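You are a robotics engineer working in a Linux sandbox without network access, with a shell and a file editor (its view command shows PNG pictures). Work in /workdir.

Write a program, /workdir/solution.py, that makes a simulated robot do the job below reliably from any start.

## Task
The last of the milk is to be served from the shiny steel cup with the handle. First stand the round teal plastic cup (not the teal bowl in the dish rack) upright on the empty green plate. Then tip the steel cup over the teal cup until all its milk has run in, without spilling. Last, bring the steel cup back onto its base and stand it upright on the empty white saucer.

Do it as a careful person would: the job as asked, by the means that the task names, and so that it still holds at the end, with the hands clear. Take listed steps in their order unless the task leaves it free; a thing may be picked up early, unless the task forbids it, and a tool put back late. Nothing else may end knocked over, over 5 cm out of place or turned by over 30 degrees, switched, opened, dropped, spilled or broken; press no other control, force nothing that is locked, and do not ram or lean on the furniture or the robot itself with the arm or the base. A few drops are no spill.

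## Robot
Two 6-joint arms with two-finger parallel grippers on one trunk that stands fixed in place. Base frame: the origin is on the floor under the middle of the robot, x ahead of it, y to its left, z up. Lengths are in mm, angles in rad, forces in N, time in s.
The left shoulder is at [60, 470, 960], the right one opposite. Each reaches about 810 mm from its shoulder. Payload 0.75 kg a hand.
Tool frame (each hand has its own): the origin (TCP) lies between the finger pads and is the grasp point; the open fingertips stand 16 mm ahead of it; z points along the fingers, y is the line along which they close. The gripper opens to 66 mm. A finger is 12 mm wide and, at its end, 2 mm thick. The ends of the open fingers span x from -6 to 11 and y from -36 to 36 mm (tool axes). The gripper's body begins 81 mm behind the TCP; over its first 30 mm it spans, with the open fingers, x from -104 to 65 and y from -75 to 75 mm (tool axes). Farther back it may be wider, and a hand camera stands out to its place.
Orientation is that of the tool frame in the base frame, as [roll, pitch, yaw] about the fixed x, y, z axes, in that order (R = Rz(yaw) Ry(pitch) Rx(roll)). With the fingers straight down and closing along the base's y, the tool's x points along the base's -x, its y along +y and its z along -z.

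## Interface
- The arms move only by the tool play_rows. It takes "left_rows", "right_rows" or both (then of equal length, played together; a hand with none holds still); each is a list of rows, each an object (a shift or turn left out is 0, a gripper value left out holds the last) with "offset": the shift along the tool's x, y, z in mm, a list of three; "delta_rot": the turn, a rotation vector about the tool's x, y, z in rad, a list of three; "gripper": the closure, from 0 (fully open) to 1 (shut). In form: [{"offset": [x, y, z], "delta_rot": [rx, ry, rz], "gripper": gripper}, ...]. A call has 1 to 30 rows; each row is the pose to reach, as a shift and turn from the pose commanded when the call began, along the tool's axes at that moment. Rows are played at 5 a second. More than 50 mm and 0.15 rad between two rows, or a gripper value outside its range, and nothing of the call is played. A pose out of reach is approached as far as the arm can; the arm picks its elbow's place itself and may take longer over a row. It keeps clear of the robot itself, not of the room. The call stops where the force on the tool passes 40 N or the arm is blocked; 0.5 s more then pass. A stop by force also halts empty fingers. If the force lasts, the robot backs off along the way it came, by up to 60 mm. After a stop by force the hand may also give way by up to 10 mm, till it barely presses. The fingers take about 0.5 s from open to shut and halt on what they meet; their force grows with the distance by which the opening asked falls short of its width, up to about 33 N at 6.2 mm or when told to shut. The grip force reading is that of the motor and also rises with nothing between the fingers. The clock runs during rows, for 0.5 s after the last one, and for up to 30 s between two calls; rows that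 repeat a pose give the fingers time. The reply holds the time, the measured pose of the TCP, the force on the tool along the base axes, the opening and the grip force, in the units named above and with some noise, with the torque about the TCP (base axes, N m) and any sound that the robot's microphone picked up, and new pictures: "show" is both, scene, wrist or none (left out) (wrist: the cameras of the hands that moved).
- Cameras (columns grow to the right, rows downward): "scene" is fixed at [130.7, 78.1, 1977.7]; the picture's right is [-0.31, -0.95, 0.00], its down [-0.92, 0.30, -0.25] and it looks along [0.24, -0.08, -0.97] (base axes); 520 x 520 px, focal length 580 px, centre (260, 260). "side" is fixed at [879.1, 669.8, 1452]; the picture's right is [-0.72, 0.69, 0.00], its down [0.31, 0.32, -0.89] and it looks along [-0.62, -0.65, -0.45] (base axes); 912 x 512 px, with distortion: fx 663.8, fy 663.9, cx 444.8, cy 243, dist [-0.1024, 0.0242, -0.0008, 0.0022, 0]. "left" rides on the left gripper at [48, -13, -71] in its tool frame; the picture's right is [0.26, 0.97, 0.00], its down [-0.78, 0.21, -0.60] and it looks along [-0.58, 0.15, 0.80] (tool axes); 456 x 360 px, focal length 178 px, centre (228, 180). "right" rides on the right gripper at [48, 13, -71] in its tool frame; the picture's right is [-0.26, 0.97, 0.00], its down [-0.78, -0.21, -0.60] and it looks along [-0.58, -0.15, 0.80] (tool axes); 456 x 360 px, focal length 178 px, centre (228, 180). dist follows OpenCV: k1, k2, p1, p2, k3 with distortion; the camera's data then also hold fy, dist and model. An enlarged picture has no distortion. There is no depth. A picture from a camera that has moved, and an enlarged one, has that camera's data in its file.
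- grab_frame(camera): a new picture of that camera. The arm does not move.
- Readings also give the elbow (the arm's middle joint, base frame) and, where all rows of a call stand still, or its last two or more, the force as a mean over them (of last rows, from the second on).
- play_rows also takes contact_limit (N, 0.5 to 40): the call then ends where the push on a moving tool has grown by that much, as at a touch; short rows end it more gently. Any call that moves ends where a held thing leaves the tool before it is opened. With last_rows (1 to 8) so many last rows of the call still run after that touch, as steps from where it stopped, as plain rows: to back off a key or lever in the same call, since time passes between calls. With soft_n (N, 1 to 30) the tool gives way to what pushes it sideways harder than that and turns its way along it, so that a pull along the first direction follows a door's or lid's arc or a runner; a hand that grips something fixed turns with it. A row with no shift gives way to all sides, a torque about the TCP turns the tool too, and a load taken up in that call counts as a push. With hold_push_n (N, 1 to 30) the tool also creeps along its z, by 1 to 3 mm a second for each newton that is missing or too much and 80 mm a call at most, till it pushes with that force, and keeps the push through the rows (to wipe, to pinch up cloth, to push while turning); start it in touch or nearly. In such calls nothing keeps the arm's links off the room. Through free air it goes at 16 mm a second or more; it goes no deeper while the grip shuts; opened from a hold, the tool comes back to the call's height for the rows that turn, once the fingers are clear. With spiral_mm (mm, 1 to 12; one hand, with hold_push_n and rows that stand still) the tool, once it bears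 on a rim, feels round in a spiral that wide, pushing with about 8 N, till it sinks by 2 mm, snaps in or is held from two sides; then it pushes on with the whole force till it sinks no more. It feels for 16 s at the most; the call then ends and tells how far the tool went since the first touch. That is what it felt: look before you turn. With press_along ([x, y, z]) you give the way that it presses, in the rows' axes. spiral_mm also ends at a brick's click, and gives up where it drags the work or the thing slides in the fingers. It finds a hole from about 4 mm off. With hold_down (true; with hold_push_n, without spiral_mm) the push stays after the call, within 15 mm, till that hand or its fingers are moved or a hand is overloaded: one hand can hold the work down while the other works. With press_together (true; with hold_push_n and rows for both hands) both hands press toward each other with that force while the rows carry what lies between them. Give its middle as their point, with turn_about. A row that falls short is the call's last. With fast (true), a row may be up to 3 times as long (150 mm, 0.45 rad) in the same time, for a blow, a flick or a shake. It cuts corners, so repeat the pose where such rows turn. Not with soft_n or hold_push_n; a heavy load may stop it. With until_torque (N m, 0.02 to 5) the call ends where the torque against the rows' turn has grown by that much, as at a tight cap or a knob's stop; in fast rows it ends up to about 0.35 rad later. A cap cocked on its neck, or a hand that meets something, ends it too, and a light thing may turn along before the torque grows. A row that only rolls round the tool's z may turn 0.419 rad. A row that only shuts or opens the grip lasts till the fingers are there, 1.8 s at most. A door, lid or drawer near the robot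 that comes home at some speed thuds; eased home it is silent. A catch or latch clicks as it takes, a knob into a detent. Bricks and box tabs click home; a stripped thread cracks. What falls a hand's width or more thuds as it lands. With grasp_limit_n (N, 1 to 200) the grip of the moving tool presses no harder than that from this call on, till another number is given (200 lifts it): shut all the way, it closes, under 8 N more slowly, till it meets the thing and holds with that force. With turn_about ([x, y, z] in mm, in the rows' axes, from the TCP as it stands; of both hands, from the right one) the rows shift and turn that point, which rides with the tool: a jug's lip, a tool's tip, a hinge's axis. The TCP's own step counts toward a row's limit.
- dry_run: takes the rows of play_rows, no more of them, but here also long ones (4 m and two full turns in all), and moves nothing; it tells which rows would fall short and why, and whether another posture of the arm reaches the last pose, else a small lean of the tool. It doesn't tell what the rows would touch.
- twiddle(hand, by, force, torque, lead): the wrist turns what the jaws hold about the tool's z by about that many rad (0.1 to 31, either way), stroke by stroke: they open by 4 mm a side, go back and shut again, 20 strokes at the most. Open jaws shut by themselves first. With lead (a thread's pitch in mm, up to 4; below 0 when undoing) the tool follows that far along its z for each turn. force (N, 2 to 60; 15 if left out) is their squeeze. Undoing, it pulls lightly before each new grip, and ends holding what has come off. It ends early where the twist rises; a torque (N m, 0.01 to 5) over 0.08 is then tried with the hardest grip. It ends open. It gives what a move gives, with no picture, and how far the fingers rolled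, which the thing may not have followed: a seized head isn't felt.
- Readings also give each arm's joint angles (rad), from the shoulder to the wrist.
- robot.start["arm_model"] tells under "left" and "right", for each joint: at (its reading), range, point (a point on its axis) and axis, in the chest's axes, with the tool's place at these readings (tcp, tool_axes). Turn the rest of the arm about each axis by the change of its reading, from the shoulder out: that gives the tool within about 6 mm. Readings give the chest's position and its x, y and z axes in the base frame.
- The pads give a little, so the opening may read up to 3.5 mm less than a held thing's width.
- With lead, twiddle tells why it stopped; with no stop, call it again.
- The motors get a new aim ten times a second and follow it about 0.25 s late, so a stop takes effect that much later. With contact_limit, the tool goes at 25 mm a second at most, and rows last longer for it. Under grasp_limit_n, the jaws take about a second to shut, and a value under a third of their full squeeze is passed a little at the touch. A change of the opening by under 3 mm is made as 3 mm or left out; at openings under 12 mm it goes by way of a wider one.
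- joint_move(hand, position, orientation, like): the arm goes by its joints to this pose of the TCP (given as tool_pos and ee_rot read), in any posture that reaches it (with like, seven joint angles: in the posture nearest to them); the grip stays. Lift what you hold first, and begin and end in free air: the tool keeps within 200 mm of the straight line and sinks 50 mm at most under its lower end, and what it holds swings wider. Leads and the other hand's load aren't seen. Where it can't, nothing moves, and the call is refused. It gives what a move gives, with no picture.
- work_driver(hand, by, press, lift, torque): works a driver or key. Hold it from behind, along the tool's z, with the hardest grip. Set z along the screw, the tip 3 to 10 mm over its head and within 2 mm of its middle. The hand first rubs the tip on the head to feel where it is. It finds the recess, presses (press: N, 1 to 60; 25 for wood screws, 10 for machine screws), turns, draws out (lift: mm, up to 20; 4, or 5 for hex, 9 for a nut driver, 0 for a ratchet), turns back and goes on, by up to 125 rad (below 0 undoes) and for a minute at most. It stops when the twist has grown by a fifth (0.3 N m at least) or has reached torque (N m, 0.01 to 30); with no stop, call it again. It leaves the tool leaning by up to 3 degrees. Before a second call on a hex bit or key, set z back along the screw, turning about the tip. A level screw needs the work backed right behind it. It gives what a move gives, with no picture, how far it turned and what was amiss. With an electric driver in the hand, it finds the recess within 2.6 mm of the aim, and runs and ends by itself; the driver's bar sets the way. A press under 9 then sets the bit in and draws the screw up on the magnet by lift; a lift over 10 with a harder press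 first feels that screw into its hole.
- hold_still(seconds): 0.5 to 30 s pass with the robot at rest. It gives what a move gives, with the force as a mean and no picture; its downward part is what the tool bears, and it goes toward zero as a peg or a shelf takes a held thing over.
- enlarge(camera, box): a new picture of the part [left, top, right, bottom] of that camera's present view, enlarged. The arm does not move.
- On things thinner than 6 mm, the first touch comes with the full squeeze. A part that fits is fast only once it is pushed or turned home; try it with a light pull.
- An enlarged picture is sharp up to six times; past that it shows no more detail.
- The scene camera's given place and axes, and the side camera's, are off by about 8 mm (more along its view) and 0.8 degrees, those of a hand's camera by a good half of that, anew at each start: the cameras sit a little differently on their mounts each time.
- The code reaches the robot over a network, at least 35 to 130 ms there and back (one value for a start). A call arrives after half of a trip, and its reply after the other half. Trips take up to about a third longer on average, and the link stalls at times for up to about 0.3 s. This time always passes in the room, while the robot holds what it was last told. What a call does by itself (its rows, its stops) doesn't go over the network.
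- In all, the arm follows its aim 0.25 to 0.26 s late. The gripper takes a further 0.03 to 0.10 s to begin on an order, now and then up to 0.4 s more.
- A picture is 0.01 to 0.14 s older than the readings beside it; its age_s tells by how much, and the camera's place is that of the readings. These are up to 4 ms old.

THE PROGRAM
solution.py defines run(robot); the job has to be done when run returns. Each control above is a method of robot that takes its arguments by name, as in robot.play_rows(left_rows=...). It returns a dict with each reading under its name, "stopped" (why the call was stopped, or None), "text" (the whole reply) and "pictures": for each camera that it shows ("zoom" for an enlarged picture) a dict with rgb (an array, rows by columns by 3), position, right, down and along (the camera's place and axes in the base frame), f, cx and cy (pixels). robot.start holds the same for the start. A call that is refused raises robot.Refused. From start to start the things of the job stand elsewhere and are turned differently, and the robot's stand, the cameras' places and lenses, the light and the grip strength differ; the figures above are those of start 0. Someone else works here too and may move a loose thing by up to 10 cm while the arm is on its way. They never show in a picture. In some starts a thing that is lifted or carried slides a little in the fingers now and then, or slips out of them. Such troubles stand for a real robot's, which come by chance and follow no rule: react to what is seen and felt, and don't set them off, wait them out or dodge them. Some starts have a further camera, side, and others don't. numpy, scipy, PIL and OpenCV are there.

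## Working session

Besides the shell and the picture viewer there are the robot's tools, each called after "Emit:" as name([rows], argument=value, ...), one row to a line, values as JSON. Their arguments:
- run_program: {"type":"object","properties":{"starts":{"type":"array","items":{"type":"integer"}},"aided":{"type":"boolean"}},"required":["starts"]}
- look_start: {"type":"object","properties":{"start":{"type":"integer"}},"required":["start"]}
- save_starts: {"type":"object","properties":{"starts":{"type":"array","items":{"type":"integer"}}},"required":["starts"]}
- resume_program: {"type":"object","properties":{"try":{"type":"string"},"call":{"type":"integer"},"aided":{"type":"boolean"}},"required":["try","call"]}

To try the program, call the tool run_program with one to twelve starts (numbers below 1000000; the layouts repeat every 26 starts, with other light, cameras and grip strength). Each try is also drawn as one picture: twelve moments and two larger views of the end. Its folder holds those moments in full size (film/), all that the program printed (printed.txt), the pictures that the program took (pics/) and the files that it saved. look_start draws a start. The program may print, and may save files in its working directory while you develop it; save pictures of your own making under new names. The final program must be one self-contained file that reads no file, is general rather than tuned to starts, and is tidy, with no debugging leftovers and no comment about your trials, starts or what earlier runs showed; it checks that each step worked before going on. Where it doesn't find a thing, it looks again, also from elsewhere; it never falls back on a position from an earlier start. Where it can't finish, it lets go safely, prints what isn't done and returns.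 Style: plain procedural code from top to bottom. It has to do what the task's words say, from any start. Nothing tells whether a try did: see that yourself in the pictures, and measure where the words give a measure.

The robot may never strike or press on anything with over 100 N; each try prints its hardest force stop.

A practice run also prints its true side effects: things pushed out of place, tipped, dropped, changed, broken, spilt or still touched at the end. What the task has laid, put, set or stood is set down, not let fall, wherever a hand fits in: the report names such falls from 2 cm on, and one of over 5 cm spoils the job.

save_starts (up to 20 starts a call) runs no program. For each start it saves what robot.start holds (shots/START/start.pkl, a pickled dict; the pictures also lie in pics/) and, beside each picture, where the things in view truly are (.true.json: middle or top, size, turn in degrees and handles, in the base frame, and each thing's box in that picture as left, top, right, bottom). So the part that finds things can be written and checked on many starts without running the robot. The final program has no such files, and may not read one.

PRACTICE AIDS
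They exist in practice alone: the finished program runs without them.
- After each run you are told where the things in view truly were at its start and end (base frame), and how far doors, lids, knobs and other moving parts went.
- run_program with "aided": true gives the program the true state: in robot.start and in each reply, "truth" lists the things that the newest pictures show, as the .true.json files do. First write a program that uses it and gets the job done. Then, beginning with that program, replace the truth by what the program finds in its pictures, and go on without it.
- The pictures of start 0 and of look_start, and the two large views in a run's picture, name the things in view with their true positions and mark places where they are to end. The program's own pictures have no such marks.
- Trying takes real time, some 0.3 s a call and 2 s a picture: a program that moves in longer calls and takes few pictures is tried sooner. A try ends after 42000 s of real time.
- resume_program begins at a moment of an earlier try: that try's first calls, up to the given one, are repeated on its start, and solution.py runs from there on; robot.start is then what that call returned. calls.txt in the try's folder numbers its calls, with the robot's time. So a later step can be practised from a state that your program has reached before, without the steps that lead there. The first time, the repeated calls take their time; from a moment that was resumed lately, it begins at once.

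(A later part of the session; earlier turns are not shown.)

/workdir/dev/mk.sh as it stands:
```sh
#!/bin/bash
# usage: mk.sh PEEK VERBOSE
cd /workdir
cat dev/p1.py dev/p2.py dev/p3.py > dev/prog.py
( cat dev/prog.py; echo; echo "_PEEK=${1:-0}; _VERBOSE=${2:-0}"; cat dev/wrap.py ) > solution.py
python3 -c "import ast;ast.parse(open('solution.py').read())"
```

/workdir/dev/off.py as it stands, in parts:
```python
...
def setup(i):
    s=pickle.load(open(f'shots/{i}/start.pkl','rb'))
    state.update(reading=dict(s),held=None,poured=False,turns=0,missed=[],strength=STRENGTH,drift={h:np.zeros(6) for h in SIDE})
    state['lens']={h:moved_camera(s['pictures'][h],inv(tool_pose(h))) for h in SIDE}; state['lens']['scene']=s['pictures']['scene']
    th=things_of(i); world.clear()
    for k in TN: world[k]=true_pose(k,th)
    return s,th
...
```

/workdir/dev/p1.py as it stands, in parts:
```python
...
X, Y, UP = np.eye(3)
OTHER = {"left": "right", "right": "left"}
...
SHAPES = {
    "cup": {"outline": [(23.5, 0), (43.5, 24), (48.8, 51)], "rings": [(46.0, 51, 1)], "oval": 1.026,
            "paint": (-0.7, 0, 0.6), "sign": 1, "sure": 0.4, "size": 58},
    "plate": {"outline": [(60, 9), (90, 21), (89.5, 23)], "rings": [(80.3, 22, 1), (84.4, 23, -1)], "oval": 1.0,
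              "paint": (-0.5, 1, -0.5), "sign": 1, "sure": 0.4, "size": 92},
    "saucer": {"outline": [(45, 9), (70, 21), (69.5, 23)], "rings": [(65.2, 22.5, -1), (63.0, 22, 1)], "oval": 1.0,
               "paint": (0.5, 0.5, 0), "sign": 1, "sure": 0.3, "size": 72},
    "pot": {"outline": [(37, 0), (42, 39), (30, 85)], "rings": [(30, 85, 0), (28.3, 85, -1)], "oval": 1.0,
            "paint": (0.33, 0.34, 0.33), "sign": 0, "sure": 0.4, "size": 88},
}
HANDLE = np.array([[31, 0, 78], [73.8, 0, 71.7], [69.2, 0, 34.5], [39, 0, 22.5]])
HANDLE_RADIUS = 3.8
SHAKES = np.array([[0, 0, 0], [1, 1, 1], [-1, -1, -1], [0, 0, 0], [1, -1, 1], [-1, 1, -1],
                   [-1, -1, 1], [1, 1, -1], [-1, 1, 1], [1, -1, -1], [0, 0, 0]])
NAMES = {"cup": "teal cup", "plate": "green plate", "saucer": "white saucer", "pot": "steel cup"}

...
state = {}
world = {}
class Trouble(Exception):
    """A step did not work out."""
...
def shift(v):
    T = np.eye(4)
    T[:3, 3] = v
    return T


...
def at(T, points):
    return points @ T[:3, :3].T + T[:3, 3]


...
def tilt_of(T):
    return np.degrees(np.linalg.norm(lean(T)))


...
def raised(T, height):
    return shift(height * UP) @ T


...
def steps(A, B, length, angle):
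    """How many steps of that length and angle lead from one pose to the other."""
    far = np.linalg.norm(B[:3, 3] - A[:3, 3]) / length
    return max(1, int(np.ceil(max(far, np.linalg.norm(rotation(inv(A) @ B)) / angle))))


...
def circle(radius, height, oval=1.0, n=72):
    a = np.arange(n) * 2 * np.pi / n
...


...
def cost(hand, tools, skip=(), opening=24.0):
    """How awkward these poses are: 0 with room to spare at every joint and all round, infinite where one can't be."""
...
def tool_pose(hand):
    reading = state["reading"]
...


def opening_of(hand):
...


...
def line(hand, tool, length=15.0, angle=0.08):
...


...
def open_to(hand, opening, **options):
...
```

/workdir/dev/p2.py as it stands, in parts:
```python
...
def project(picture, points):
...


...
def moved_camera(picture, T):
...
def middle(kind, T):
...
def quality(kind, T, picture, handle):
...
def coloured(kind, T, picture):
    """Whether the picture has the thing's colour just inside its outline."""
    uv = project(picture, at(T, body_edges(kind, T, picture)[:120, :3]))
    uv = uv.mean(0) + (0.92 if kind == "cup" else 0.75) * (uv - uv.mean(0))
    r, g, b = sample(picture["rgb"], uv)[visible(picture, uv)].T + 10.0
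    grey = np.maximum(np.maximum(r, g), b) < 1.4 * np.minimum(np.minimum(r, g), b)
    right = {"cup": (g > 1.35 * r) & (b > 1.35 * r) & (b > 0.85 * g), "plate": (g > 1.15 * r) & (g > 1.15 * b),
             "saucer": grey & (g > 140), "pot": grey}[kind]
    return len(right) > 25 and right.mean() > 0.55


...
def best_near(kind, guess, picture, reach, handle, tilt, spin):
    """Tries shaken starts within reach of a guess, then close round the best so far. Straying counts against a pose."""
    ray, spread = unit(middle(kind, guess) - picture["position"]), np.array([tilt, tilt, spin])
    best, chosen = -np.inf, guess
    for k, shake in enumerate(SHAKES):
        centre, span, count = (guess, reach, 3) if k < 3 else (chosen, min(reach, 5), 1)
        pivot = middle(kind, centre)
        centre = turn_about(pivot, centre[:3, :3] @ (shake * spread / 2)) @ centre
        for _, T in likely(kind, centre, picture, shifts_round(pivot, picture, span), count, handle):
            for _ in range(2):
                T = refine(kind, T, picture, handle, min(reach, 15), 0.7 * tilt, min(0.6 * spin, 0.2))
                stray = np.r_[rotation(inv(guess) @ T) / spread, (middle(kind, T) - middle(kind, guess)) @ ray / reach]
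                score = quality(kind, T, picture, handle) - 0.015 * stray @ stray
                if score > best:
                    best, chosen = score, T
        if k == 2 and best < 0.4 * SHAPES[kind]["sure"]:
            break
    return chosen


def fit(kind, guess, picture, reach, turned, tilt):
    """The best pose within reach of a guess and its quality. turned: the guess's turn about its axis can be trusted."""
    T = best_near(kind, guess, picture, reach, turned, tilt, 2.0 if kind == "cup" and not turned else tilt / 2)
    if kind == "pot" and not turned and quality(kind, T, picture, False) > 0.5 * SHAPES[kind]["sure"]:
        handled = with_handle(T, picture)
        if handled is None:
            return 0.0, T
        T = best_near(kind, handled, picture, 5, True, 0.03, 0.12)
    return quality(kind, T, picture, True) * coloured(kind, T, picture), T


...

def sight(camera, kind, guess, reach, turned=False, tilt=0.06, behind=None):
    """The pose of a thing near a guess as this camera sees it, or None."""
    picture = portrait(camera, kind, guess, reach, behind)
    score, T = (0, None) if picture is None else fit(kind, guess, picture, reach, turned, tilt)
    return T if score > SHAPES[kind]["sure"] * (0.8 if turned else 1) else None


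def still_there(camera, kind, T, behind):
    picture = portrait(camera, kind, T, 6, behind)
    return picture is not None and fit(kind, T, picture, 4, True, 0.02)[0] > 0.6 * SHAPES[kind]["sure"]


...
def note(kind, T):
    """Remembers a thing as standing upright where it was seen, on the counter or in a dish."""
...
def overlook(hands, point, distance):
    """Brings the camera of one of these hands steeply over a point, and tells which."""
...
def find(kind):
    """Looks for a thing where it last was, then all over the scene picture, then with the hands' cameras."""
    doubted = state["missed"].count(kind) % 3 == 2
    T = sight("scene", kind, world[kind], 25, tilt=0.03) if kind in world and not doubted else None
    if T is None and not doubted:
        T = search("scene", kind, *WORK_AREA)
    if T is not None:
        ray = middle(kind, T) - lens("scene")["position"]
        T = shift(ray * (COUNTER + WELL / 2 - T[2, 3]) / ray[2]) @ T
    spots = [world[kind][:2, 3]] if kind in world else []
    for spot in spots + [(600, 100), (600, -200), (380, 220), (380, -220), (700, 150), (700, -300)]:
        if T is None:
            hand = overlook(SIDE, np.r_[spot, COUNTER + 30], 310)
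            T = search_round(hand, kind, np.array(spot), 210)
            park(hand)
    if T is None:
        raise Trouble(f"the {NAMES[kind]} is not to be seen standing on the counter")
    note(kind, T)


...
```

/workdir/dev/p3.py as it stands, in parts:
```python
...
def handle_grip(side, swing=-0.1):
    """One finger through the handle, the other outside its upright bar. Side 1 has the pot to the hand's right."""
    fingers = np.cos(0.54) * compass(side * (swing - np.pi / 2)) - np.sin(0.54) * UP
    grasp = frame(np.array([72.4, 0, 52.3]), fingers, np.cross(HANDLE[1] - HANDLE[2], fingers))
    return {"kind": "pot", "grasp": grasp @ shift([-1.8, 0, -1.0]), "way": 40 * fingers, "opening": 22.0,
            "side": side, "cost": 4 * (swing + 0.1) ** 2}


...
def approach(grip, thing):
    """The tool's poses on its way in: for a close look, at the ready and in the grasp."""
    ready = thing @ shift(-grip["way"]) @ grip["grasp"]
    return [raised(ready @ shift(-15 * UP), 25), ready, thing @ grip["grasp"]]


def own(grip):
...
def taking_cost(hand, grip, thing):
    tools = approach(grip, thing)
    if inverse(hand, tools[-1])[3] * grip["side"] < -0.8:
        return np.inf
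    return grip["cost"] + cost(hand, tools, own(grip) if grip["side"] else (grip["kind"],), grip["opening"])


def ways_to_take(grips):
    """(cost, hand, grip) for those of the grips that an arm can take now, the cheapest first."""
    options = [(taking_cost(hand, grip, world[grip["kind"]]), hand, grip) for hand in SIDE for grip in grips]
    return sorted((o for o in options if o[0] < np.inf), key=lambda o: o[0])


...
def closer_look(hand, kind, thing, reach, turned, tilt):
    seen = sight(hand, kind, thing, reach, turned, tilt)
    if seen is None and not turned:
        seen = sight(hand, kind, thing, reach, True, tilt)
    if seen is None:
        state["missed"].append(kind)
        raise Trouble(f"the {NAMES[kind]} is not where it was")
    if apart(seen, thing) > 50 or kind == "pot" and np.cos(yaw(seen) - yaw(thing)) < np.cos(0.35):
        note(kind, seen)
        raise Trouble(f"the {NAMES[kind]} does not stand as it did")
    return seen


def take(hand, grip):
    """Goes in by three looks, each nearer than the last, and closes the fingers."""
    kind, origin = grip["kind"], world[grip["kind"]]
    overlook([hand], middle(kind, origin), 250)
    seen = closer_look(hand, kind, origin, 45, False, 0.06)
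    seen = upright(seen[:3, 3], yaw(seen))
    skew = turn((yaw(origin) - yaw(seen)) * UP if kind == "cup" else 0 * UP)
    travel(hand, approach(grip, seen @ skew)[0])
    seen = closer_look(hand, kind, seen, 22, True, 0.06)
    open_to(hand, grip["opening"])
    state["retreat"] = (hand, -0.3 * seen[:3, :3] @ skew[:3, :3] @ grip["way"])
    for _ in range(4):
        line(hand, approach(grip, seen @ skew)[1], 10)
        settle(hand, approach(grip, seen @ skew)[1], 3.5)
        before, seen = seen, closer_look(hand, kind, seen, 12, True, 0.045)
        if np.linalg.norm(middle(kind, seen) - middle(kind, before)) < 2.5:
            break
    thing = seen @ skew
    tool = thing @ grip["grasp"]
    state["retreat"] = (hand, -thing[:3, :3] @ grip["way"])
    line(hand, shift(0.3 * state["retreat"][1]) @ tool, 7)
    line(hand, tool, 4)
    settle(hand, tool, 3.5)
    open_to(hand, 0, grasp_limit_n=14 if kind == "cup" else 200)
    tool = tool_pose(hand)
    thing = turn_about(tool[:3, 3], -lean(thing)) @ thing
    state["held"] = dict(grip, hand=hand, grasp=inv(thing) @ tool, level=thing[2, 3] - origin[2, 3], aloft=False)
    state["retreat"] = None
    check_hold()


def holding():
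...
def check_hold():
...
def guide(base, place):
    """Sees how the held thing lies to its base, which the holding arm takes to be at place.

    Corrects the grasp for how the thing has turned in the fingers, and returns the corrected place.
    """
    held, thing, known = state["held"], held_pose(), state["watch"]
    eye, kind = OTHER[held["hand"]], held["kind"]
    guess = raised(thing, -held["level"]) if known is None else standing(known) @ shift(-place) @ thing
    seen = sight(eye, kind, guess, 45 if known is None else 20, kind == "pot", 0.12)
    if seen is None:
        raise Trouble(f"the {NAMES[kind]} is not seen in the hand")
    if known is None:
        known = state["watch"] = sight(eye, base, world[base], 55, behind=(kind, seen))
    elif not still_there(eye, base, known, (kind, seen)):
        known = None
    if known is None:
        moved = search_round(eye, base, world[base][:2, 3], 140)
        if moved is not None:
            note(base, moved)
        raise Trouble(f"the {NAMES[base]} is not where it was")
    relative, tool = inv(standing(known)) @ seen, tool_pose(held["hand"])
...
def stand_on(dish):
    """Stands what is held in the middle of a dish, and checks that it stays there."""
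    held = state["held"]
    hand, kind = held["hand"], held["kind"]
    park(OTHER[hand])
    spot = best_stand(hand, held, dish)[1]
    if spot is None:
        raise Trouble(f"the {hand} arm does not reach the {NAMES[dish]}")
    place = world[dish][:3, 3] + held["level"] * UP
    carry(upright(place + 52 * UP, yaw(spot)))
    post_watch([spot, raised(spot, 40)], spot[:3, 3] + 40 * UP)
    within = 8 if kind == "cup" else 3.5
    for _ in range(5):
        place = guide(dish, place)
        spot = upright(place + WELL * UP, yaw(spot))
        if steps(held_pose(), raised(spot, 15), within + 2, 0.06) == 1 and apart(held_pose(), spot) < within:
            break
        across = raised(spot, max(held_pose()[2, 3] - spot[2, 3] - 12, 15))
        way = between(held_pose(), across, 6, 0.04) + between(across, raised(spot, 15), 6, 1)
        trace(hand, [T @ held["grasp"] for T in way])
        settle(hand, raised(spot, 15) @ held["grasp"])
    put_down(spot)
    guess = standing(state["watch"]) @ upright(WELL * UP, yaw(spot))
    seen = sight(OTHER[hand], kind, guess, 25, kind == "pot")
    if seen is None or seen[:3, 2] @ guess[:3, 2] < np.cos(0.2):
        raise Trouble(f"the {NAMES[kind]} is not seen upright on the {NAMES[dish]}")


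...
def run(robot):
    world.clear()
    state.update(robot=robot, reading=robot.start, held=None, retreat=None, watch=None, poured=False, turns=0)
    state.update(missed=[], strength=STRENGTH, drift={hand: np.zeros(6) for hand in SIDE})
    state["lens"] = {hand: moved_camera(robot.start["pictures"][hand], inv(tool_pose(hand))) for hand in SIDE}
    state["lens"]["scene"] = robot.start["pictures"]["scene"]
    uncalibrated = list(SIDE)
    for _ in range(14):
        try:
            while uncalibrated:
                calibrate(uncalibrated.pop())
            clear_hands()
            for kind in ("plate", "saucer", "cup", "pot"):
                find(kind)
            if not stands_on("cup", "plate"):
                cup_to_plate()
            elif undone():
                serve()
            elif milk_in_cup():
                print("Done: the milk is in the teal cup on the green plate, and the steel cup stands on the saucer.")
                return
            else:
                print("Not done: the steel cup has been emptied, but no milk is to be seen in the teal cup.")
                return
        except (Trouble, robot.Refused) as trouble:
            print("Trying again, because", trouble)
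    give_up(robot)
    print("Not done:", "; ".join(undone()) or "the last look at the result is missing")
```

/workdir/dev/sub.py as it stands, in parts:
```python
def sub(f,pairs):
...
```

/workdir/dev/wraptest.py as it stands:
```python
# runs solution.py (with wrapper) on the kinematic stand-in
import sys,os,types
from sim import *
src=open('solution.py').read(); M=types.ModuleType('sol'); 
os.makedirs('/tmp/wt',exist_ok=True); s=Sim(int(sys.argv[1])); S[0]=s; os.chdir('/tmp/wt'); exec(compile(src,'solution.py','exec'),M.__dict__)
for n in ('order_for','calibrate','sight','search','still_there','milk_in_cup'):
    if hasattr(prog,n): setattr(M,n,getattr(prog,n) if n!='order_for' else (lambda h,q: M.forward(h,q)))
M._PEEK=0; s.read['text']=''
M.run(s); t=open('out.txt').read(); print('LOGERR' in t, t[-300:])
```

```bash
cd /workdir; for k in 1 2 3; do cp dev/p$k.py dev/p${k}_c5.py; done; cat dev/sub.py; cat > /tmp/e1.py <<'E'
from sub import *
sub('dev/p1.py',[
('"paint": (-0.7, 0, 0.6), "sign": 1, "sure": 0.4,','"paint": (-0.7, 0, 0.6), "sign": 1, "sure": 0.6, "inset": 0.92,'),
('"paint": (-0.5, 1, -0.5), "sign": 1, "sure": 0.4,','"paint": (-0.5, 1, -0.5), "sign": 1, "sure": 0.5, "inset": 0.75,'),
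('"paint": (0.5, 0.5, 0), "sign": 1, "sure": 0.3,','"paint": (0.5, 0.5, 0), "sign": 1, "sure": 0.42, "inset": 0.82,'),
('"paint": (0.33, 0.34, 0.33), "sign": 0, "sure": 0.4,','"paint": (0.33, 0.34, 0.33), "sign": 0, "sure": 0.5, "inset": 0.85,'),
])
sub('dev/p2.py',[
('(0.92 if kind == "cup" else 0.75) * (uv','SHAPES[kind]["inset"] * (uv'),
('grey & (g > 140)','grey & (g > 125)'),
('return len(right) > 25 and right.mean() > 0.55','return np.sum(~right) <= 0.45 * len(right)'),
('best < 0.4 * SHAPES[kind]["sure"]','best < 0.15'),
('False) > 0.5 * SHAPES[kind]["sure"]:','False) > 0.25:'),
('return quality(kind, T, picture, True) * coloured(kind, T, picture), T','return quality(kind, T, picture, True) * (1 if coloured(kind, T, picture) else 0.7), T'),
('''def sight(camera, kind, guess, reach, turned=False, tilt=0.06, behind=None):
    """The pose of a thing near a guess as this camera sees it, or None."""
''','''def sight(camera, kind, guess, reach, turned=False, tilt=0.06, behind=None, strict=1.0):
    """The pose of a thing near a guess as this camera sees it, or None. Each miss makes it a little less strict."""
'''),
('''    return T if score > SHAPES[kind]["sure"] * (0.8 if turned else 1) else None''',
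'''    return T if score > SHAPES[kind]["sure"] * min(strict, max(1 - 0.06 * state["missed"].count(kind), 0.8)) else None'''),
('0.02)[0] > 0.6 * SHAPES[kind]["sure"]','0.02)[0] > 0.5 * SHAPES[kind]["sure"]'),
])
sub('dev/p3.py',[
('grasp @ shift([-1.8, 0, -1.0]), "way": 40 * fingers','grasp @ shift([-1.8, 0, -7.0]), "way": 34 * fingers'),
('return [raised(ready @ shift(-15 * UP), 25), ready,','return [raised(ready @ shift(-32 * UP), 10), ready,'),
('''        return np.inf
    return grip["cost"] + cost(hand, tools, own(grip) if grip["side"] else (grip["kind"],), grip["opening"])
''','''        return np.inf
    price = grip["cost"] + cost(hand, tools, own(grip) if grip["side"] else (grip["kind"],), grip["opening"])
    if price < np.inf:
        view = moved_camera(state["lens"][hand], tools[1])
        rim = project(view, at(thing, circle(*SHAPES[grip["kind"]]["outline"][-1], n=24)))
        price += 3 * np.mean(np.any((rim < 0) | (rim > view["rgb"].shape[1::-1]), axis=1)) ** 2
        price += sum(other == hand and steps(tool, tools[-1], 30, 0.2) == 1 for other, tool in state["failed"])
    return price
'''),
('''    if seen is None:
        state["missed"].append(kind)
        raise Trouble(f"the {NAMES[kind]} is not where it was")
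''','''    if seen is None or tilt_of(seen) > 11:
        state["missed"].append(kind)
        raise Trouble(f"the {NAMES[kind]} is not where it was")
'''),
('''        note(kind, seen)
        raise Trouble(f"the {NAMES[kind]} does not stand as it did")''','''        note(kind, seen)
        state["fresh"] = kind
        raise Trouble(f"the {NAMES[kind]} does not stand as it did")'''),
('''    overlook([hand], middle(kind, origin), 250)
''','''    state["failed"].append((hand, origin @ grip["grasp"]))
    overlook([hand], middle(kind, origin), 250)
'''),
('seen = closer_look(hand, kind, seen, 22, True, 0.06)','seen = closer_look(hand, kind, seen, 32, True, 0.06)'),
('''    for _ in range(4):
        line(hand, approach(grip, seen @ skew)[1], 10)''','''    for within in (2.5, 2.5, 3.5, 5):
        line(hand, approach(grip, seen @ skew)[1], 10)'''),
('''middle(kind, before)) < 2.5:
            break
''','''middle(kind, before)) < within:
            break
    else:
        raise Trouble(f"the looks at the {NAMES[kind]} do not agree")
'''),
('''    open_to(hand, 0, grasp_limit_n=14 if kind == "cup" else 200)
''','''    for _ in range(3):
        open_to(hand, 0, grasp_limit_n=14 if kind == "cup" else 200)
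        if not (grip["side"] and 4.5 < opening_of(hand) < ON_PADS):
            break
        open_to(hand, grip["opening"] - 4)
        line(hand, tool_pose(hand) @ shift(-5 * UP), 3)
'''),
('''    state["retreat"] = None
    check_hold()
''','''    state["retreat"] = None
    check_hold()
    state["failed"].pop()
'''),
('''    seen = sight(eye, kind, guess, 45 if known is None else 20, kind == "pot", 0.12)
    if seen is None:
''','''    reach, strict = (65, 1.0) if known is None else (20, 0.75)
    seen = sight(eye, kind, guess, reach, kind == "pot", 0.12, strict=strict)
    if seen is None:
        state["missed"].append(kind)
'''),
('sight(eye, base, world[base], 55, behind=(kind, seen))','sight(eye, base, world[base], 55, behind=(kind, seen), strict=0.85)'),
('seen = sight(OTHER[hand], kind, guess, 25, kind == "pot")','seen = sight(OTHER[hand], kind, guess, 25, kind == "pot", strict=0.85)'),
('state.update(missed=[], strength','state.update(missed=[], failed=[], fresh=None, strength'),
('''                find(kind)
''','''                if kind != state["fresh"]:
                    find(kind)
            state["fresh"] = None
'''),
])
sub('dev/p1.py',[('HANDLE_RADIUS = 3.8\n','HANDLE_RADIUS = 3.8\n# The fingers shut further than this only on a handle that lies behind their pads, where it is not held fast.\nON_PADS = 8.3\n')])
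E
PYTHONPATH=$PYTHONPATH:dev python3 /tmp/e1.py; sed -i "s/missed=\[\],strength/missed=[],failed=[],fresh=None,strength/" dev/off.py; dev/mk.sh 1 1; cat dev/sim.py; cat dev/t11.py
```

```text
def sub(f,pairs):
    s=open(f).read()
    for a,b in pairs:
        assert s.count(a)==1,(f,a,s.count(a))
        s=s.replace(a,b)
    open(f,'w').write(s)
def swap(f,start,end,new):
    s=open(f).read(); i=s.index(start); j=s.index(end,i) if end else len(s)
    open(f,'w').write(s[:i]+new+s[j:])
# kinematic stand-in: perfect arm, perfect sight
from off import *
import prog,builtins,traceback
np.set_printoptions(precision=1,suppress=True,linewidth=200)
class Sim:
    class Refused(Exception): pass
    def __init__(s,i,move=None):
        s.start,th=setup(i); s.true=dict(world); s.read=dict(s.start); s.held=None; s.t=0; s.near={}; s.maxtilt=0; s.ev=[]; s.minq=np.full(6,9.)
        s.jug=[np.array(t['centre']) for t in th if t['name']=='milk jug']
        if not s.jug:
            c=[t for t in th if t['name']=='wiping cloth']; s.jug=[np.array([657,c[0]['centre'][1]-10,960])] if c else []
        s.cy=s.jug[0][1]+10 if s.jug else None
        if move: 
            for k,d in move.items(): s.true[k]=shift(d)@s.true[k]
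    def cloth(s,T):
        if T[2,3]>905 or not s.cy: return 999
        return np.hypot(max(abs(T[0,3]-564)-50,0),max(abs(T[1,3]-s.cy)-100,0))-37
    def pose(s,h):
        T=shift(s.read[h+'_tool_pos']); T[:3,:3]=Rotation.from_euler('xyz',s.read[h+'_ee_rot']).as_matrix(); return T
    def hold_still(s,seconds): s.t+=seconds; return dict(s.read)
    def play_rows(s,**k):
        h='left' if 'left_rows' in k else 'right'; T0=s.pose(h); s.t+=0.2*len(k[h+'_rows'])+0.6
        for r in k[h+'_rows']:
            T=T0@shift(r.get('offset',[0,0,0]))@turn(r.get('delta_rot',[0,0,0]))
            if s.held and s.held[0]==h:
                kind=s.held[1]; P_=T@inv(s.held[2]); floor=900+9*any(apart(P_,s.true[d])<60 for d in ('plate','saucer'))
                if P_[2,3]<floor: T=raised(T,floor-P_[2,3]); P_=T@inv(s.held[2])
                s.true[kind]=P_; s.maxtilt=max(s.maxtilt,tilt_of(P_))
            s.read[h+'_tool_pos']=T[:3,3].copy(); s.read[h+'_ee_rot']=Rotation.from_matrix(T[:3,:3]).as_euler('xyz')
            q=inverse(h,T); s.minq=np.minimum(s.minq,slack(q))
            if s.held and s.held[0]==h:
                pq=getattr(s,'pq',q); d=q-pq
                if d[1]*d[2]<-1e-7: s.opp=min(getattr(s,'opp',999),np.degrees(q[2]))
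                s.bur=max(getattr(s,'bur',0),burden(h,T,s.true['pot'])*(s.held[1]=='pot' and s.true['pot'][2,3]>912)); s.cl=min(getattr(s,'cl',999),s.cloth(s.true[s.held[1]]))
                s.top=max(getattr(s,'top',0),(s.true[s.held[1]][2,3]-900)*(s.maxtilt<1))
            s.pq=q
            pts,rad=balls(h,T,s.read[h+'_opening'])
            for j in s.jug:
                for dx,R in ((23,43),(-45,8),(-64,8)):
                    out=np.linalg.norm(pts[:,:2]-(j[:2]+[dx,0]),axis=1)-R; over=pts[:,2]-1020
                    s.near['jug']=min(s.near.get('jug',999),np.min(np.hypot(np.maximum(out,0),np.maximum(over,0))-rad))
            o,orad=balls(OTHER[h],s.pose(OTHER[h]),66)
            s.near['arm']=min(s.near.get('arm',999),np.min(np.linalg.norm(pts[:,None]-o,axis=2)-rad[:,None]-orad))
            s.near['top']=min(s.near.get('top',999),np.min(pts[:,2]-rad)-900)
            if 'gripper' in r:
                op=66*(1-r['gripper'])
                if op<1 and not s.held:
                    kind=min(('cup','pot'),key=lambda k:apart(s.true[k],T)); g=inv(s.true[kind])@T; s.held=(h,kind,g); s.t0=s.true[kind].copy()
                    op=9.4 if g[0,3]>60 else 3.5; s.ev.append(f"{h[0]}:{kind}{'H' if op>5 else ''}")
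                elif op<1: op=s.read[h+'_opening']
                elif s.held and s.held[0]==h:
                    k=s.held[1]; s.ev[-1]+=f"({apart(s.true[k],s.t0):.0f},{np.degrees(rotation(inv(s.t0)@s.true[k])[2]):.0f})" if k=='pot' and apart(s.true[k],s.true['saucer'])>20 else ''; s.held=None
                s.read[h+'_opening']=op
        return dict(s.read,stopped=None)
S=[None]
prog.order_for=lambda hand,q: forward(hand,q)
prog.calibrate=lambda h: None
prog.sight=lambda cam,kind,*a,**k: S[0].true[kind].copy()
prog.search=lambda cam,kind,*a: S[0].true[kind].copy()
prog.still_there=lambda *a: True
if hasattr(prog,'milk_in_cup'): prog.milk_in_cup=lambda *a: True
_sl=prog.slide
def _slide(g):
    if state['held']['side']: S[0].ev.append(f'pull{apart(g,held_pose()):.0f}')
    _sl(g)
prog.slide=_slide
def go(i,move=None):
    S[0]=s=Sim(i,move); prog.print=lambda *a: s.ev.append('['+' '.join(map(str,a)).replace('Trying again, because ','')[:50]+']') if not str(a[0]).startswith('Done') else s.ev.append('DONE')
    t=time.time()
    try: prog.run(s)
    except Exception as e: s.ev.append('CRASH '+traceback.format_exc()[-300:])
    ev=[e for k,e in enumerate(s.ev) if not k or e!=s.ev[k-1] or e[0]!='[']
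    return s,f"{i:2d} {s.t:.0f}s cpu {time.time()-t:.0f} tilt {s.maxtilt:.0f} opp {getattr(s,'opp',0):.0f} bur {getattr(s,'bur',0):.0f} cloth {getattr(s,'cl',999):.0f} near {[int(v) for v in s.near.values()]} slack {np.round(s.minq,2).min():.2f}@{np.argmin(s.minq)} "+' '.join(ev)
if __name__=='__main__':
    for i in eval(sys.argv[1]): print(go(i)[1],flush=True)
from off import *
import prog
fit0=prog.fit; LOG=[]
def fit(kind,guess,picture,*a):
    r=fit0(kind,guess,picture,*a); LOG.append((kind,guess,picture,r)); return r
prog.fit=fit
for i in range(40):
    s,th=setup(i); state['robot']=Fake(s); tr=dict(world); out=f'{i:2d}'
    for k in ('plate','saucer','cup','pot'):
        t=time.time(); LOG.clear(); T=search('scene',k,*WORK_AREA)
        sc=[round(float(l[3][0]),2) for l in LOG]
        if T is None: out+=f' | {k} NONE {sc}'
        else:
            out+=f' | {k} {(T[:3,3]-tr[k][:3,3]).round().astype(int).tolist()} {sc}'
            if k=='pot': out+=f' yaw {np.degrees(rotation(inv(tr[k])@T)[2]):.0f}'
        out+=f' {time.time()-t:.1f}s'
    print(out,flush=True)
```

```bash
cd /workdir; for k in cup pot plate saucer; do echo $k; for f in runs/02[48]_*/out.txt; do grep "find scene $k" $f | awk '{for(i=1;i<=NF;i++) if($i=="scene") print $(i+2)}' | sort | uniq | tr '\n' ' ' | cut -c1-60; echo -n " | "; done; echo; done; cat > /tmp/e2.py <<'E'
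from sub import *
sub('dev/p2.py',[
('''    """The pose of a thing near a guess as this camera sees it, or None. Each miss makes it a little less strict."""
''','''    """The pose of a thing near a guess as this camera sees it, or None. After a miss, a hand's camera asks less."""
    if camera != "scene":
        strict = min(strict, max(1 - 0.06 * state["missed"].count(kind), 0.8))
'''),
('''* min(strict, max(1 - 0.06 * state["missed"].count(kind), 0.8)) else None''','''* strict else None'''),
('''    if T is None:
        raise Trouble(f"the {NAMES[kind]} is not to be seen''','''    if T is None:
        state["missed"].append(kind)
        raise Trouble(f"the {NAMES[kind]} is not to be seen'''),
('''world[kind], 25, tilt=0.03) if kind in world''','''world[kind], 25, tilt=0.03, strict=0.9) if kind in world'''),
])
E
PYTHONPATH=$PYTHONPATH:dev python3 /tmp/e2.py; dev/mk.sh 1 1; OMP_NUM_THREADS=1 PYTHONPATH=$PYTHONPATH:dev python3 dev/t11.py | sed 's/ [0-9.]*s//g; s/\[-\?[0-9]*, -\?[0-9]*, -\?[0-9]*\] //g'
```

```text
cup
0.00 0.65 0.93 0.95 
 | 0.95 0.96 0.97 
 | 0.96 
 | 0.70 0.97 
 | 0.94 0.95 
 | 0.79 0.96 
 | 0.75 0.97 
 | 0.76 0.96 0.97 
 | 0.72 0.74 0.75 0.97 
 | 0.00 0.74 0.95 
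 | 0.96 0.97 
 | 
pot
0.61 0.62 0.70 
 | 0.12 0.13 0.15 0.70 
 | 0.55 0.60 0.62 
 | 0.57 0.60 
 | 0.12 0.13 0.16 0.69 
 | 0.43 0.57 0.58 0.70 
 | 0.33 0.67 0.69 
 | 0.64 0.69 0.70 0.71 
 | 0.14 0.62 0.63 0.65 0.66 0.68 0.71 
 | 0.68 0.71 0.73 
 | 0.00 0.45 0.46 
 | 
plate
0.98 0.99 
 | 0.99 
 | 0.99 
 | 0.98 0.99 
 | 0.87 0.88 0.99 
 | 0.99 
 | 0.99 
 | 0.98 0.99 
 | 0.97 0.99 
 | 0.98 0.99 
 | 0.99 
 | 
saucer
0.90 0.93 
 | 0.93 
 | 0.94 
 | 0.91 0.93 
 | 0.92 
 | 0.85 0.92 
 | 0.89 0.93 
 | 0.00 0.94 
 | 0.00 0.92 0.93 
 | 0.67 0.92 
 | 0.91 
 | 
 0 | plate [0.94] |aucer [0.96] | cup [0.93] | pot [0.53] yaw 2
 1 | plate [0.95] |aucer [0.95] | cup [0.91] | pot [0.71] yaw -3
 2 | plate [0.95] |aucer [0.93] | cup [0.9] | pot [0.68] yaw 0
 3 | plate NONE [0.48] |aucer [0.93] | cup [0.83] | pot NONE [0.4, 0.0, 0.17, 0.16]
 4 | plate NONE [0.38] |aucer [0.94] | cup [0.73] | pot [0.58] yaw -3
 5 | plate [0.95] |aucer [0.89] | cup [0.78] | pot NONE [0.46, 0.33, 0.0, 0.19]
 6 | plate [0.92] |aucer [0.94] | cup [0.9] | pot [0.65] yaw 1
 7 | plate [0.93] |aucer [0.92] | cup [0.89] | pot [0.63] yaw 1
 8 | plate [0.91] |aucer [0.91] | cup [0.88] | pot NONE [0.39, 0.0, 0.29, 0.0]
 9 | plate NONE [0.43] |aucer [0.92] | cup [0.93] | pot NONE [0.42, 0.3, 0.16, 0.0]
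10 | plate [0.96] |aucer [0.96] | cup [0.83] | pot [0.0, 0.51] yaw -1
11 | plate [0.68] |aucer [0.93] | cup [0.81] | pot [0.69] yaw 0
12 | plate [0.85] |aucer [0.88] | cup [0.75] | pot NONE [0.46, 0.0, 0.17, 0.1]
13 | plate [0.94] |aucer [0.96] | cup [0.96] | pot [0.0, 0.62] yaw 2
14 | plate [0.93] |aucer [0.82] | cup [0.92] | pot [0.73] yaw 1
15 | plate [0.93] |aucer [0.87] | cup [0.84] | pot [0.63] yaw 1
16 | plate [0.92] |aucer [0.9] | cup [0.76] | pot [0.0, 0.59] yaw -0
17 | plate [0.95] |aucer [0.88] | cup [0.83] | pot [0.59] yaw 1
18 | plate [0.77] |aucer NONE [0.14, 0.14, 0.14, 0.13] | cup [0.88] | pot NONE [0.47, 0.18, 0.18, 0.12]
19 | plate [0.62] |aucer [0.92] | cup [0.82] | pot [0.53] yaw -1
20 | plate [0.97] |aucer [0.93] | cup [0.89] | pot [0.0, 0.54] yaw -1
21 | plate [0.97] |aucer [0.96] | cup [0.84] | pot [0.59] yaw -2
22 | plate [0.92] |aucer [0.77] | cup [0.9] | pot [0.57] yaw -4
23 | plate [0.92] |aucer [0.95] | cup [0.87] | pot [0.66] yaw -1
24 | plate [0.96] |aucer [0.92] | cup [0.9] | pot [0.62] yaw 1
25 | plate [0.92] |aucer [0.97] | cup [0.87] | pot [0.0, 0.55] yaw 2
26 | plate [0.92] |aucer [0.95] | cup [0.89] | pot [0.56] yaw 1
27 | plate [0.93] |aucer [0.96] | cup [0.95] | pot [0.63] yaw 1
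28 | plate [0.96] |aucer [0.78] | cup [0.89] | pot [0.64] yaw -2
29 | plate [0.92] |aucer [0.96] | cup [0.8] | pot [0.63] yaw -2
30 | plate NONE [0.44] |aucer [0.94] | cup [0.64] | pot NONE [0.32, 0.0, 0.15, 0.18]
31 | plate [0.95] |aucer [0.93] | cup [0.73] | pot [0.56] yaw -2
32 | plate [0.89] |aucer [0.93] | cup [0.82] | pot [0.6] yaw -1
33 | plate [0.8] |aucer [0.9] | cup [0.85] | pot NONE [0.0, 0.48, 0.0, 0.0]
34 | plate [0.9] |aucer [0.91] | cup [0.85] | pot [0.59] yaw 1
35 | plate [0.96] |aucer [0.91] | cup [0.79] | pot [0.0, 0.65] yaw 1
36 | plate [0.8] |aucer [0.91] | cup [0.89] | pot [0.54] yaw 1
37 | plate [0.82] |aucer [0.91] | cup [0.89] | pot [0.61] yaw -1
38 | plate [0.96] |aucer [0.86] | cup [0.86] | pot [0.65] yaw -2
39 | plate [0.96] |aucer [0.89] | cup [0.93] | pot [0.69] yaw 1
```

```bash
cd /workdir; sed -i 's/"sure": 0.5, "inset": 0.75/"sure": 0.36, "inset": 0.75/; s/"sure": 0.42, "inset": 0.82/"sure": 0.4, "inset": 0.82/' dev/p1.py; dev/mk.sh 1 1; OMP_NUM_THREADS=1 PYTHONPATH=$PYTHONPATH:dev python3 dev/sim.py "range(26)" | cut -c1-200; OMP_NUM_THREADS=1 PYTHONPATH=$PYTHONPATH:dev python3 dev/wraptest.py 3 | tail -3
```

```text
 0 171s cpu 4 tilt 126 opp 55 bur 380 cloth 82 near [113, 43, 26] slack 0.16@4 r:cup l:pot(2,72) l:potH DONE
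 1 171s cpu 4 tilt 126 opp 42 bur 415 cloth 141 near [149, 36, 28] slack 0.16@2 r:cup l:pot(91,96) l:potH DONE
 2 166s cpu 4 tilt 126 opp 46 bur 431 cloth 133 near [147, 70, 28] slack 0.18@4 r:cup l:pot(92,-48) r:potH DONE
 3 170s cpu 4 tilt 126 opp 45 bur 385 cloth 999 near [146, 26] slack 0.03@4 r:cup r:pot(2,36) r:potH DONE
 4 146s cpu 3 tilt 126 opp 49 bur 447 cloth 142 near [144, 78, 26] slack 0.00@4 r:cup r:potH DONE
 5 168s cpu 4 tilt 126 opp 47 bur 363 cloth 148 near [114, 77, 26] slack 0.16@4 r:cup l:pot(92,-72) l:potH DONE
 6 135s cpu 2 tilt 126 opp 48 bur 366 cloth 999 near [89, 29] slack 0.02@4 r:cup l:potH DONE
 7 178s cpu 4 tilt 126 opp 50 bur 379 cloth 999 near [83, 26] slack 0.05@4 r:cup r:pot(2,96) r:potH DONE
 8 190s cpu 4 tilt 126 opp 43 bur 415 cloth 999 near [83, 25] slack 0.05@4 r:cup r:pot(91,120) r:potH DONE
 9 145s cpu 3 tilt 126 opp 52 bur 374 cloth 999 near [64, 26] slack 0.05@4 r:cup r:potH DONE
10 185s cpu 5 tilt 126 opp 53 bur 403 cloth 999 near [100, 26] slack -0.11@4 r:cup r:potH [the right arm does not reach the white saucer](2,12) l:potH DONE
11 149s cpu 3 tilt 126 opp 55 bur 447 cloth 165 near [141, 96, 26] slack -0.06@4 r:cup l:potH pull45 DONE
12 142s cpu 3 tilt 126 opp 40 bur 448 cloth 56 near [174, 86, 26] slack 0.09@4 r:cup r:potH pull75 DONE
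13 170s cpu 4 tilt 126 opp 47 bur 366 cloth 999 near [91, 26] slack -0.10@4 r:cup l:pot(92,108) l:potH DONE
14 136s cpu 3 tilt 126 opp 61 bur 389 cloth 999 near [58, 26] slack -0.04@4 r:cup l:potH DONE
15 145s cpu 3 tilt 126 opp 39 bur 392 cloth 999 near [107, 28] slack -0.05@4 r:cup l:potH DONE
16 177s cpu 4 tilt 126 opp 47 bur 365 cloth 999 near [129, 26] slack 0.05@4 r:cup r:pot(47,-72) r:potH DONE
17 145s cpu 3 tilt 126 opp 48 bur 449 cloth 128 near [163, 77, 26] slack 0.00@4 r:cup r:potH DONE
18 152s cpu 3 tilt 126 opp 56 bur 423 cloth 999 near [81, 26] slack -0.11@4 r:cup l:potH DONE
19 187s cpu 7 tilt 126 opp 42 bur 444 cloth 999 near [52, 26] slack -0.06@4 r:cup r:potH pull75 [the right arm does not reach the white saucer](185,-118) l:potH pull75 DONE
20 180s cpu 5 tilt 126 opp 47 bur 446 cloth 999 near [112, 26] slack -0.03@4 r:cup l:pot(2,72) r:potH pull30 DONE
21 178s cpu 4 tilt 126 opp 53 bur 458 cloth 999 near [57, 26] slack -0.00@4 r:cup r:pot(137,-108) r:potH DONE
22 159s cpu 4 tilt 126 opp 38 bur 455 cloth 104 near [94, 101, 28] slack 0.14@2 r:cup l:pot(2,36) l:potH DONE
23 140s cpu 3 tilt 126 opp 52 bur 456 cloth 120 near [58, 68, 26] slack 0.19@4 r:cup l:potH DONE
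24 166s cpu 4 tilt 126 opp 40 bur 412 cloth 79 near [92, 55, 29] slack 0.00@4 r:cup l:pot(3,72) l:potH DONE
25 187s cpu 5 tilt 126 opp 46 bur 452 cloth 999 near [71, 28] slack -0.05@4 r:cup r:potH pull45 [the right arm does not reach the white saucer](164,-106) l:potH pull60 DONE
[   0.0 c76] PRINT Done: the milk is in the teal cup on the green plate, and the steel cup stands on the saucer.
[   0.0 c76] end; pictures 0
```

Emit:
run_program(starts=[2,8,12,19,10,13], aided=true)

```text
start 2: the program ran to its end; ended at 380 s after 254 calls; force stops 0; side effects: none; picture: runs/030_start2/film.png
truly, at the start (base frame, mm): plastic cup middle [613.0, -105.0, 925.0], turned 4.0 degrees; bread plate middle [434.0, -158.0, 911.0], turned 86.0 degrees; milk pot middle [582.0, 72.0, 942.0], turned 153.0 degrees; saucer middle [335.0, 157.0, 911.0], turned -21.0 degrees; wiping cloth middle [564.0, 350.0, 901.0], its own corners [[516.0, 451.0, 901.0], [514.0, 253.0, 901.0], [519.0, 250.0, 903.0], [517.0, 449.0, 904.0]], 53% lying open; strawberry middle [625.0, 514.0, 917.0], turned -91.0 degrees; fruit dish middle [640.0, 510.0, 921.0], turned -90.0 degrees; strawberry middle [657.0, 510.0, 920.0], turned -90.0 degrees; pestle middle [620.0, 680.0, 970.0], turned -90.0 degrees; milk jug middle [657.0, 340.0, 960.0], turned 0.0 degrees
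truly, at the end (base frame, mm): plastic cup middle [436.0, -157.0, 934.0], turned 25.0 degrees; bread plate middle [434.0, -158.0, 911.0], turned 86.0 degrees; milk pot middle [353.0, 143.0, 951.0], turned 100.0 degrees; saucer middle [350.0, 155.0, 911.0], turned -32.0 degrees; wiping cloth middle [564.0, 350.0, 901.0], its own corners [[516.0, 451.0, 901.0], [514.0, 253.0, 901.0], [519.0, 250.0, 903.0], [517.0, 449.0, 904.0]], 53% lying open; strawberry middle [625.0, 514.0, 917.0], turned -91.0 degrees; fruit dish middle [640.0, 510.0, 921.0], turned -90.0 degrees; strawberry middle [657.0, 510.0, 920.0], turned -90.0 degrees; pestle middle [620.0, 680.0, 970.0], turned -90.0 degrees; milk jug middle [657.0, 340.0, 960.0], turned 0.0 degrees
Trying again, because the right arm was stopped: stopped in row 1 (right hand): the held thing left the tool; the commanded pose is now the measured one
Trying again, because the steel cup is not seen in the hand
Done: the milk is in the teal cup on the green plate, and the steel cup stands on the saucer.

start 8: the program ran to its end; ended at 524 s after 362 calls; force stops 3, the hardest at 40 N; side effects: none; picture: runs/030_start8/film.png
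truly, at the start (base frame, mm): plastic cup middle [682.0, -318.0, 925.0], turned 34.0 degrees; bread plate middle [364.0, -290.0, 911.0], turned 15.0 degrees; milk pot middle [628.0, -121.0, 942.0], turned -144.0 degrees; saucer middle [406.0, 96.0, 911.0], turned -107.0 degrees; pestle middle [620.0, 480.0, 970.0], turned -90.0 degrees; dried chilli middle [560.0, 630.0, 906.0], turned -90.0 degrees; dried chilli middle [595.0, 629.0, 904.0], turned -80.0 degrees
truly, at the end (base frame, mm): plastic cup middle [368.0, -284.0, 934.0], turned 73.0 degrees; bread plate middle [364.0, -290.0, 911.0], turned 15.0 degrees; milk pot middle [418.0, 81.0, 951.0], turned 124.0 degrees; saucer middle [406.0, 96.0, 911.0], turned -107.0 degrees; pestle middle [620.0, 480.0, 970.0], turned -90.0 degrees; dried chilli middle [560.0, 630.0, 906.0], turned -90.0 degrees; dried chilli middle [595.0, 629.0, 904.0], turned -80.0 degrees; strawberry middle [625.0, 314.0, 917.0], turned -91.0 degrees; fruit dish middle [640.0, 310.0, 921.0], turned -90.0 degrees
truly, parts that move: blender dial turns from 0 (shut) to 120 (open) degrees: 0 at the start, 0 to 0 on the way, 0 at the end
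Trying again, because the steel cup does not stand as it did
Trying again, because the right arm was stopped: stopped in row 3 (right hand): the force on the tool passed its limit at 40 N (the readings are from after the stop); the commanded pose is now the measured one
Trying again, because the right arm was stopped: stopped in row 3 (right hand): the force on the tool passed its limit at 40 N (the readings are from after the stop); the commanded pose is now the measured one
Trying again, because the right arm was stopped: stopped in row 2 (right hand): the force on the tool passed its limit at 40 N (the readings are from after the stop); the commanded pose is now the measured one
Trying again, because the steel cup stands too far away to be lifted
Done: the milk is in the teal cup on the green plate, and the steel cup stands on the saucer.

start 12: the program ran to its end; ended at 238 s after 173 calls; force stops 0; side effects: none; picture: runs/030_start12/film.png
truly, at the start (base frame, mm): plastic cup middle [598.0, -138.0, 925.0], turned -163.0 degrees; bread plate middle [354.0, -82.0, 911.0], turned 108.0 degrees; milk pot middle [513.0, 103.0, 942.0], turned 162.0 degrees; saucer middle [307.0, 143.0, 911.0], turned -10.0 degrees; wiping cloth middle [564.0, 300.0, 901.0], its own corners [[516.0, 401.0, 901.0], [514.0, 203.0, 901.0], [519.0, 200.0, 903.0], [517.0, 399.0, 904.0]], 53% lying open; strawberry middle [625.0, 464.0, 917.0], turned -91.0 degrees; pestle middle [620.0, 630.0, 970.0], turned -90.0 degrees; fruit dish middle [640.0, 460.0, 921.0], turned -90.0 degrees; strawberry middle [657.0, 460.0, 920.0], turned -90.0 degrees
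truly, at the end (base frame, mm): plastic cup middle [355.0, -79.0, 934.0], turned -140.0 degrees; bread plate middle [354.0, -82.0, 911.0], turned 108.0 degrees; milk pot middle [308.0, 155.0, 951.0], turned -92.0 degrees; saucer middle [307.0, 143.0, 911.0], turned -10.0 degrees; wiping cloth middle [564.0, 300.0, 901.0], its own corners [[516.0, 401.0, 901.0], [514.0, 203.0, 901.0], [519.0, 200.0, 903.0], [517.0, 399.0, 904.0]], 53% lying open; strawberry middle [625.0, 464.0, 917.0], turned -91.0 degrees; pestle middle [620.0, 630.0, 970.0], turned -90.0 degrees; fruit dish middle [640.0, 460.0, 921.0], turned -90.0 degrees; strawberry middle [657.0, 460.0, 920.0], turned -90.0 degrees
truly, parts that move: cutlery unit top drawer slides from 0 (shut) to 576 (open) mm: 0 at the start, 0 to 0 on the way, 0 at the end; blender dial turns from 0 (shut) to 120 (open) degrees: 0 at the start, 0 to 0 on the way, 0 at the end
Done: the milk is in the teal cup on the green plate, and the steel cup stands on the saucer.

start 19: the program ran to its end; ended at 334 s after 241 calls; force stops 0; side effects: none; picture: runs/030_start19/film.png
truly, at the start (base frame, mm): plastic cup middle [634.0, -245.0, 925.0], turned -63.0 degrees; bread plate middle [347.0, -233.0, 911.0], turned 104.0 degrees; milk pot middle [586.0, 36.0, 942.0], turned 153.0 degrees; saucer middle [382.0, 184.0, 911.0], turned -163.0 degrees; pestle middle [620.0, 580.0, 970.0], turned -90.0 degrees; strawberry middle [625.0, 414.0, 917.0], turned -91.0 degrees; fruit dish middle [640.0, 410.0, 921.0], turned -90.0 degrees; balm tin middle [445.0, -84.0, 1589.0], turned -90.0 degrees
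truly, at the end (base frame, mm): plastic cup middle [352.0, -235.0, 934.0], turned -30.0 degrees; bread plate middle [347.0, -233.0, 911.0], turned 104.0 degrees; milk pot middle [367.0, 178.0, 951.0], turned 7.0 degrees; saucer middle [382.0, 184.0, 911.0], turned -163.0 degrees; pestle middle [620.0, 580.0, 970.0], turned -90.0 degrees; strawberry middle [625.0, 414.0, 917.0], turned -91.0 degrees; fruit dish middle [640.0, 410.0, 921.0], turned -90.0 degrees; wiping cloth middle [564.0, 250.0, 901.0], its own corners [[516.0, 351.0, 901.0], [514.0, 153.0, 901.0], [519.0, 150.0, 903.0], [517.0, 349.0, 904.0]], 53% lying open; strawberry middle [657.0, 410.0, 920.0], turned -90.0 degrees
truly, parts that move: blender dial turns from 0 (shut) to 120 (open) degrees: 0 at the start, 0 to 0 on the way, 0 at the end
Trying again, because the right arm does not reach the white saucer
Trying again, because the left arm was stopped: stopped in row 8 (left hand): the held thing left the tool; the commanded pose is now the measured one
Done: the milk is in the teal cup on the green plate, and the steel cup stands on the saucer.

start 10: the program ran to its end; ended at 237 s after 166 calls; force stops 0; side effects: none; picture: runs/030_start10/film.png
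truly, at the start (base frame, mm): plastic cup middle [618.0, -243.0, 925.0], turned -159.0 degrees; bread plate middle [356.0, -194.0, 911.0], turned -153.0 degrees; milk pot middle [453.0, 32.0, 942.0], turned -30.0 degrees; saucer middle [320.0, 210.0, 911.0], turned 97.0 degrees; pestle middle [620.0, 580.0, 970.0], turned -90.0 degrees; strawberry middle [625.0, 413.0, 917.0], turned -91.0 degrees; fruit dish middle [640.0, 410.0, 921.0], turned -90.0 degrees
truly, at the end (base frame, mm): plastic cup middle [356.0, -199.0, 934.0], turned -130.0 degrees; bread plate middle [356.0, -194.0, 911.0], turned -153.0 degrees; milk pot middle [304.0, 205.0, 951.0], turned 10.0 degrees; saucer middle [320.0, 210.0, 911.0], turned 97.0 degrees; pestle middle [620.0, 580.0, 970.0], turned -90.0 degrees; strawberry middle [625.0, 413.0, 917.0], turned -91.0 degrees; fruit dish middle [640.0, 410.0, 921.0], turned -90.0 degrees; wiping cloth middle [564.0, 250.0, 901.0], its own corners [[516.0, 351.0, 901.0], [514.0, 152.0, 901.0], [519.0, 150.0, 903.0], [517.0, 349.0, 904.0]], 53% lying open; strawberry middle [657.0, 410.0, 920.0], turned -90.0 degrees
Done: the milk is in the teal cup on the green plate, and the steel cup stands on the saucer.

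start 13: the program ran to its end; ended at 439 s after 304 calls; force stops 2, the hardest at 40 N; side effects: none; picture: runs/030_start13/film.png
truly, at the start (base frame, mm): plastic cup middle [461.0, -168.0, 925.0], turned 151.0 degrees; bread plate middle [413.0, 23.0, 911.0], turned 10.0 degrees; milk pot middle [675.0, 179.0, 942.0], turned 165.0 degrees; saucer middle [422.0, 232.0, 911.0], turned -172.0 degrees
truly, at the end (base frame, mm): plastic cup middle [412.0, 27.0, 934.0], turned 177.0 degrees; bread plate middle [413.0, 23.0, 911.0], turned 10.0 degrees; milk pot middle [418.0, 245.0, 951.0], turned -77.0 degrees; saucer middle [422.0, 232.0, 911.0], turned -172.0 degrees; wiping cloth middle [614.0, 400.0, 901.0], its own corners [[566.0, 501.0, 901.0], [564.0, 303.0, 901.0], [569.0, 300.0, 903.0], [567.0, 499.0, 904.0]], 53% lying open
truly, parts that move: blender dial turns from 0 (shut) to 120 (open) degrees: 0 at the start, 0 to 0 on the way, 0 at the end; cutlery unit top drawer slides from 0 (shut) to 576 (open) mm: 0 at the start, 0 to 0 on the way, 0 at the end; cutlery unit second drawer slides from 0 (shut) to 576 (open) mm: 0 at the start, 0 to 0 on the way, 0 at the end
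Trying again, because the left arm does not reach
Trying again, because the left arm does not reach
Trying again, because the left arm does not reach
Trying again, because the left arm does not reach
Trying again, because the left arm was stopped: stopped in row 2 (left hand): the force on the tool passed its limit at 40 N (the readings are from after the stop); the commanded pose is now the measured one
Trying again, because the left arm was stopped: stopped in row 1 (left hand): the force on the tool passed its limit at 40 N (the readings are from after the stop); the commanded pose is now the measured one
Done: the milk is in the teal cup on the green plate, and the steel cup stands on the saucer.
```

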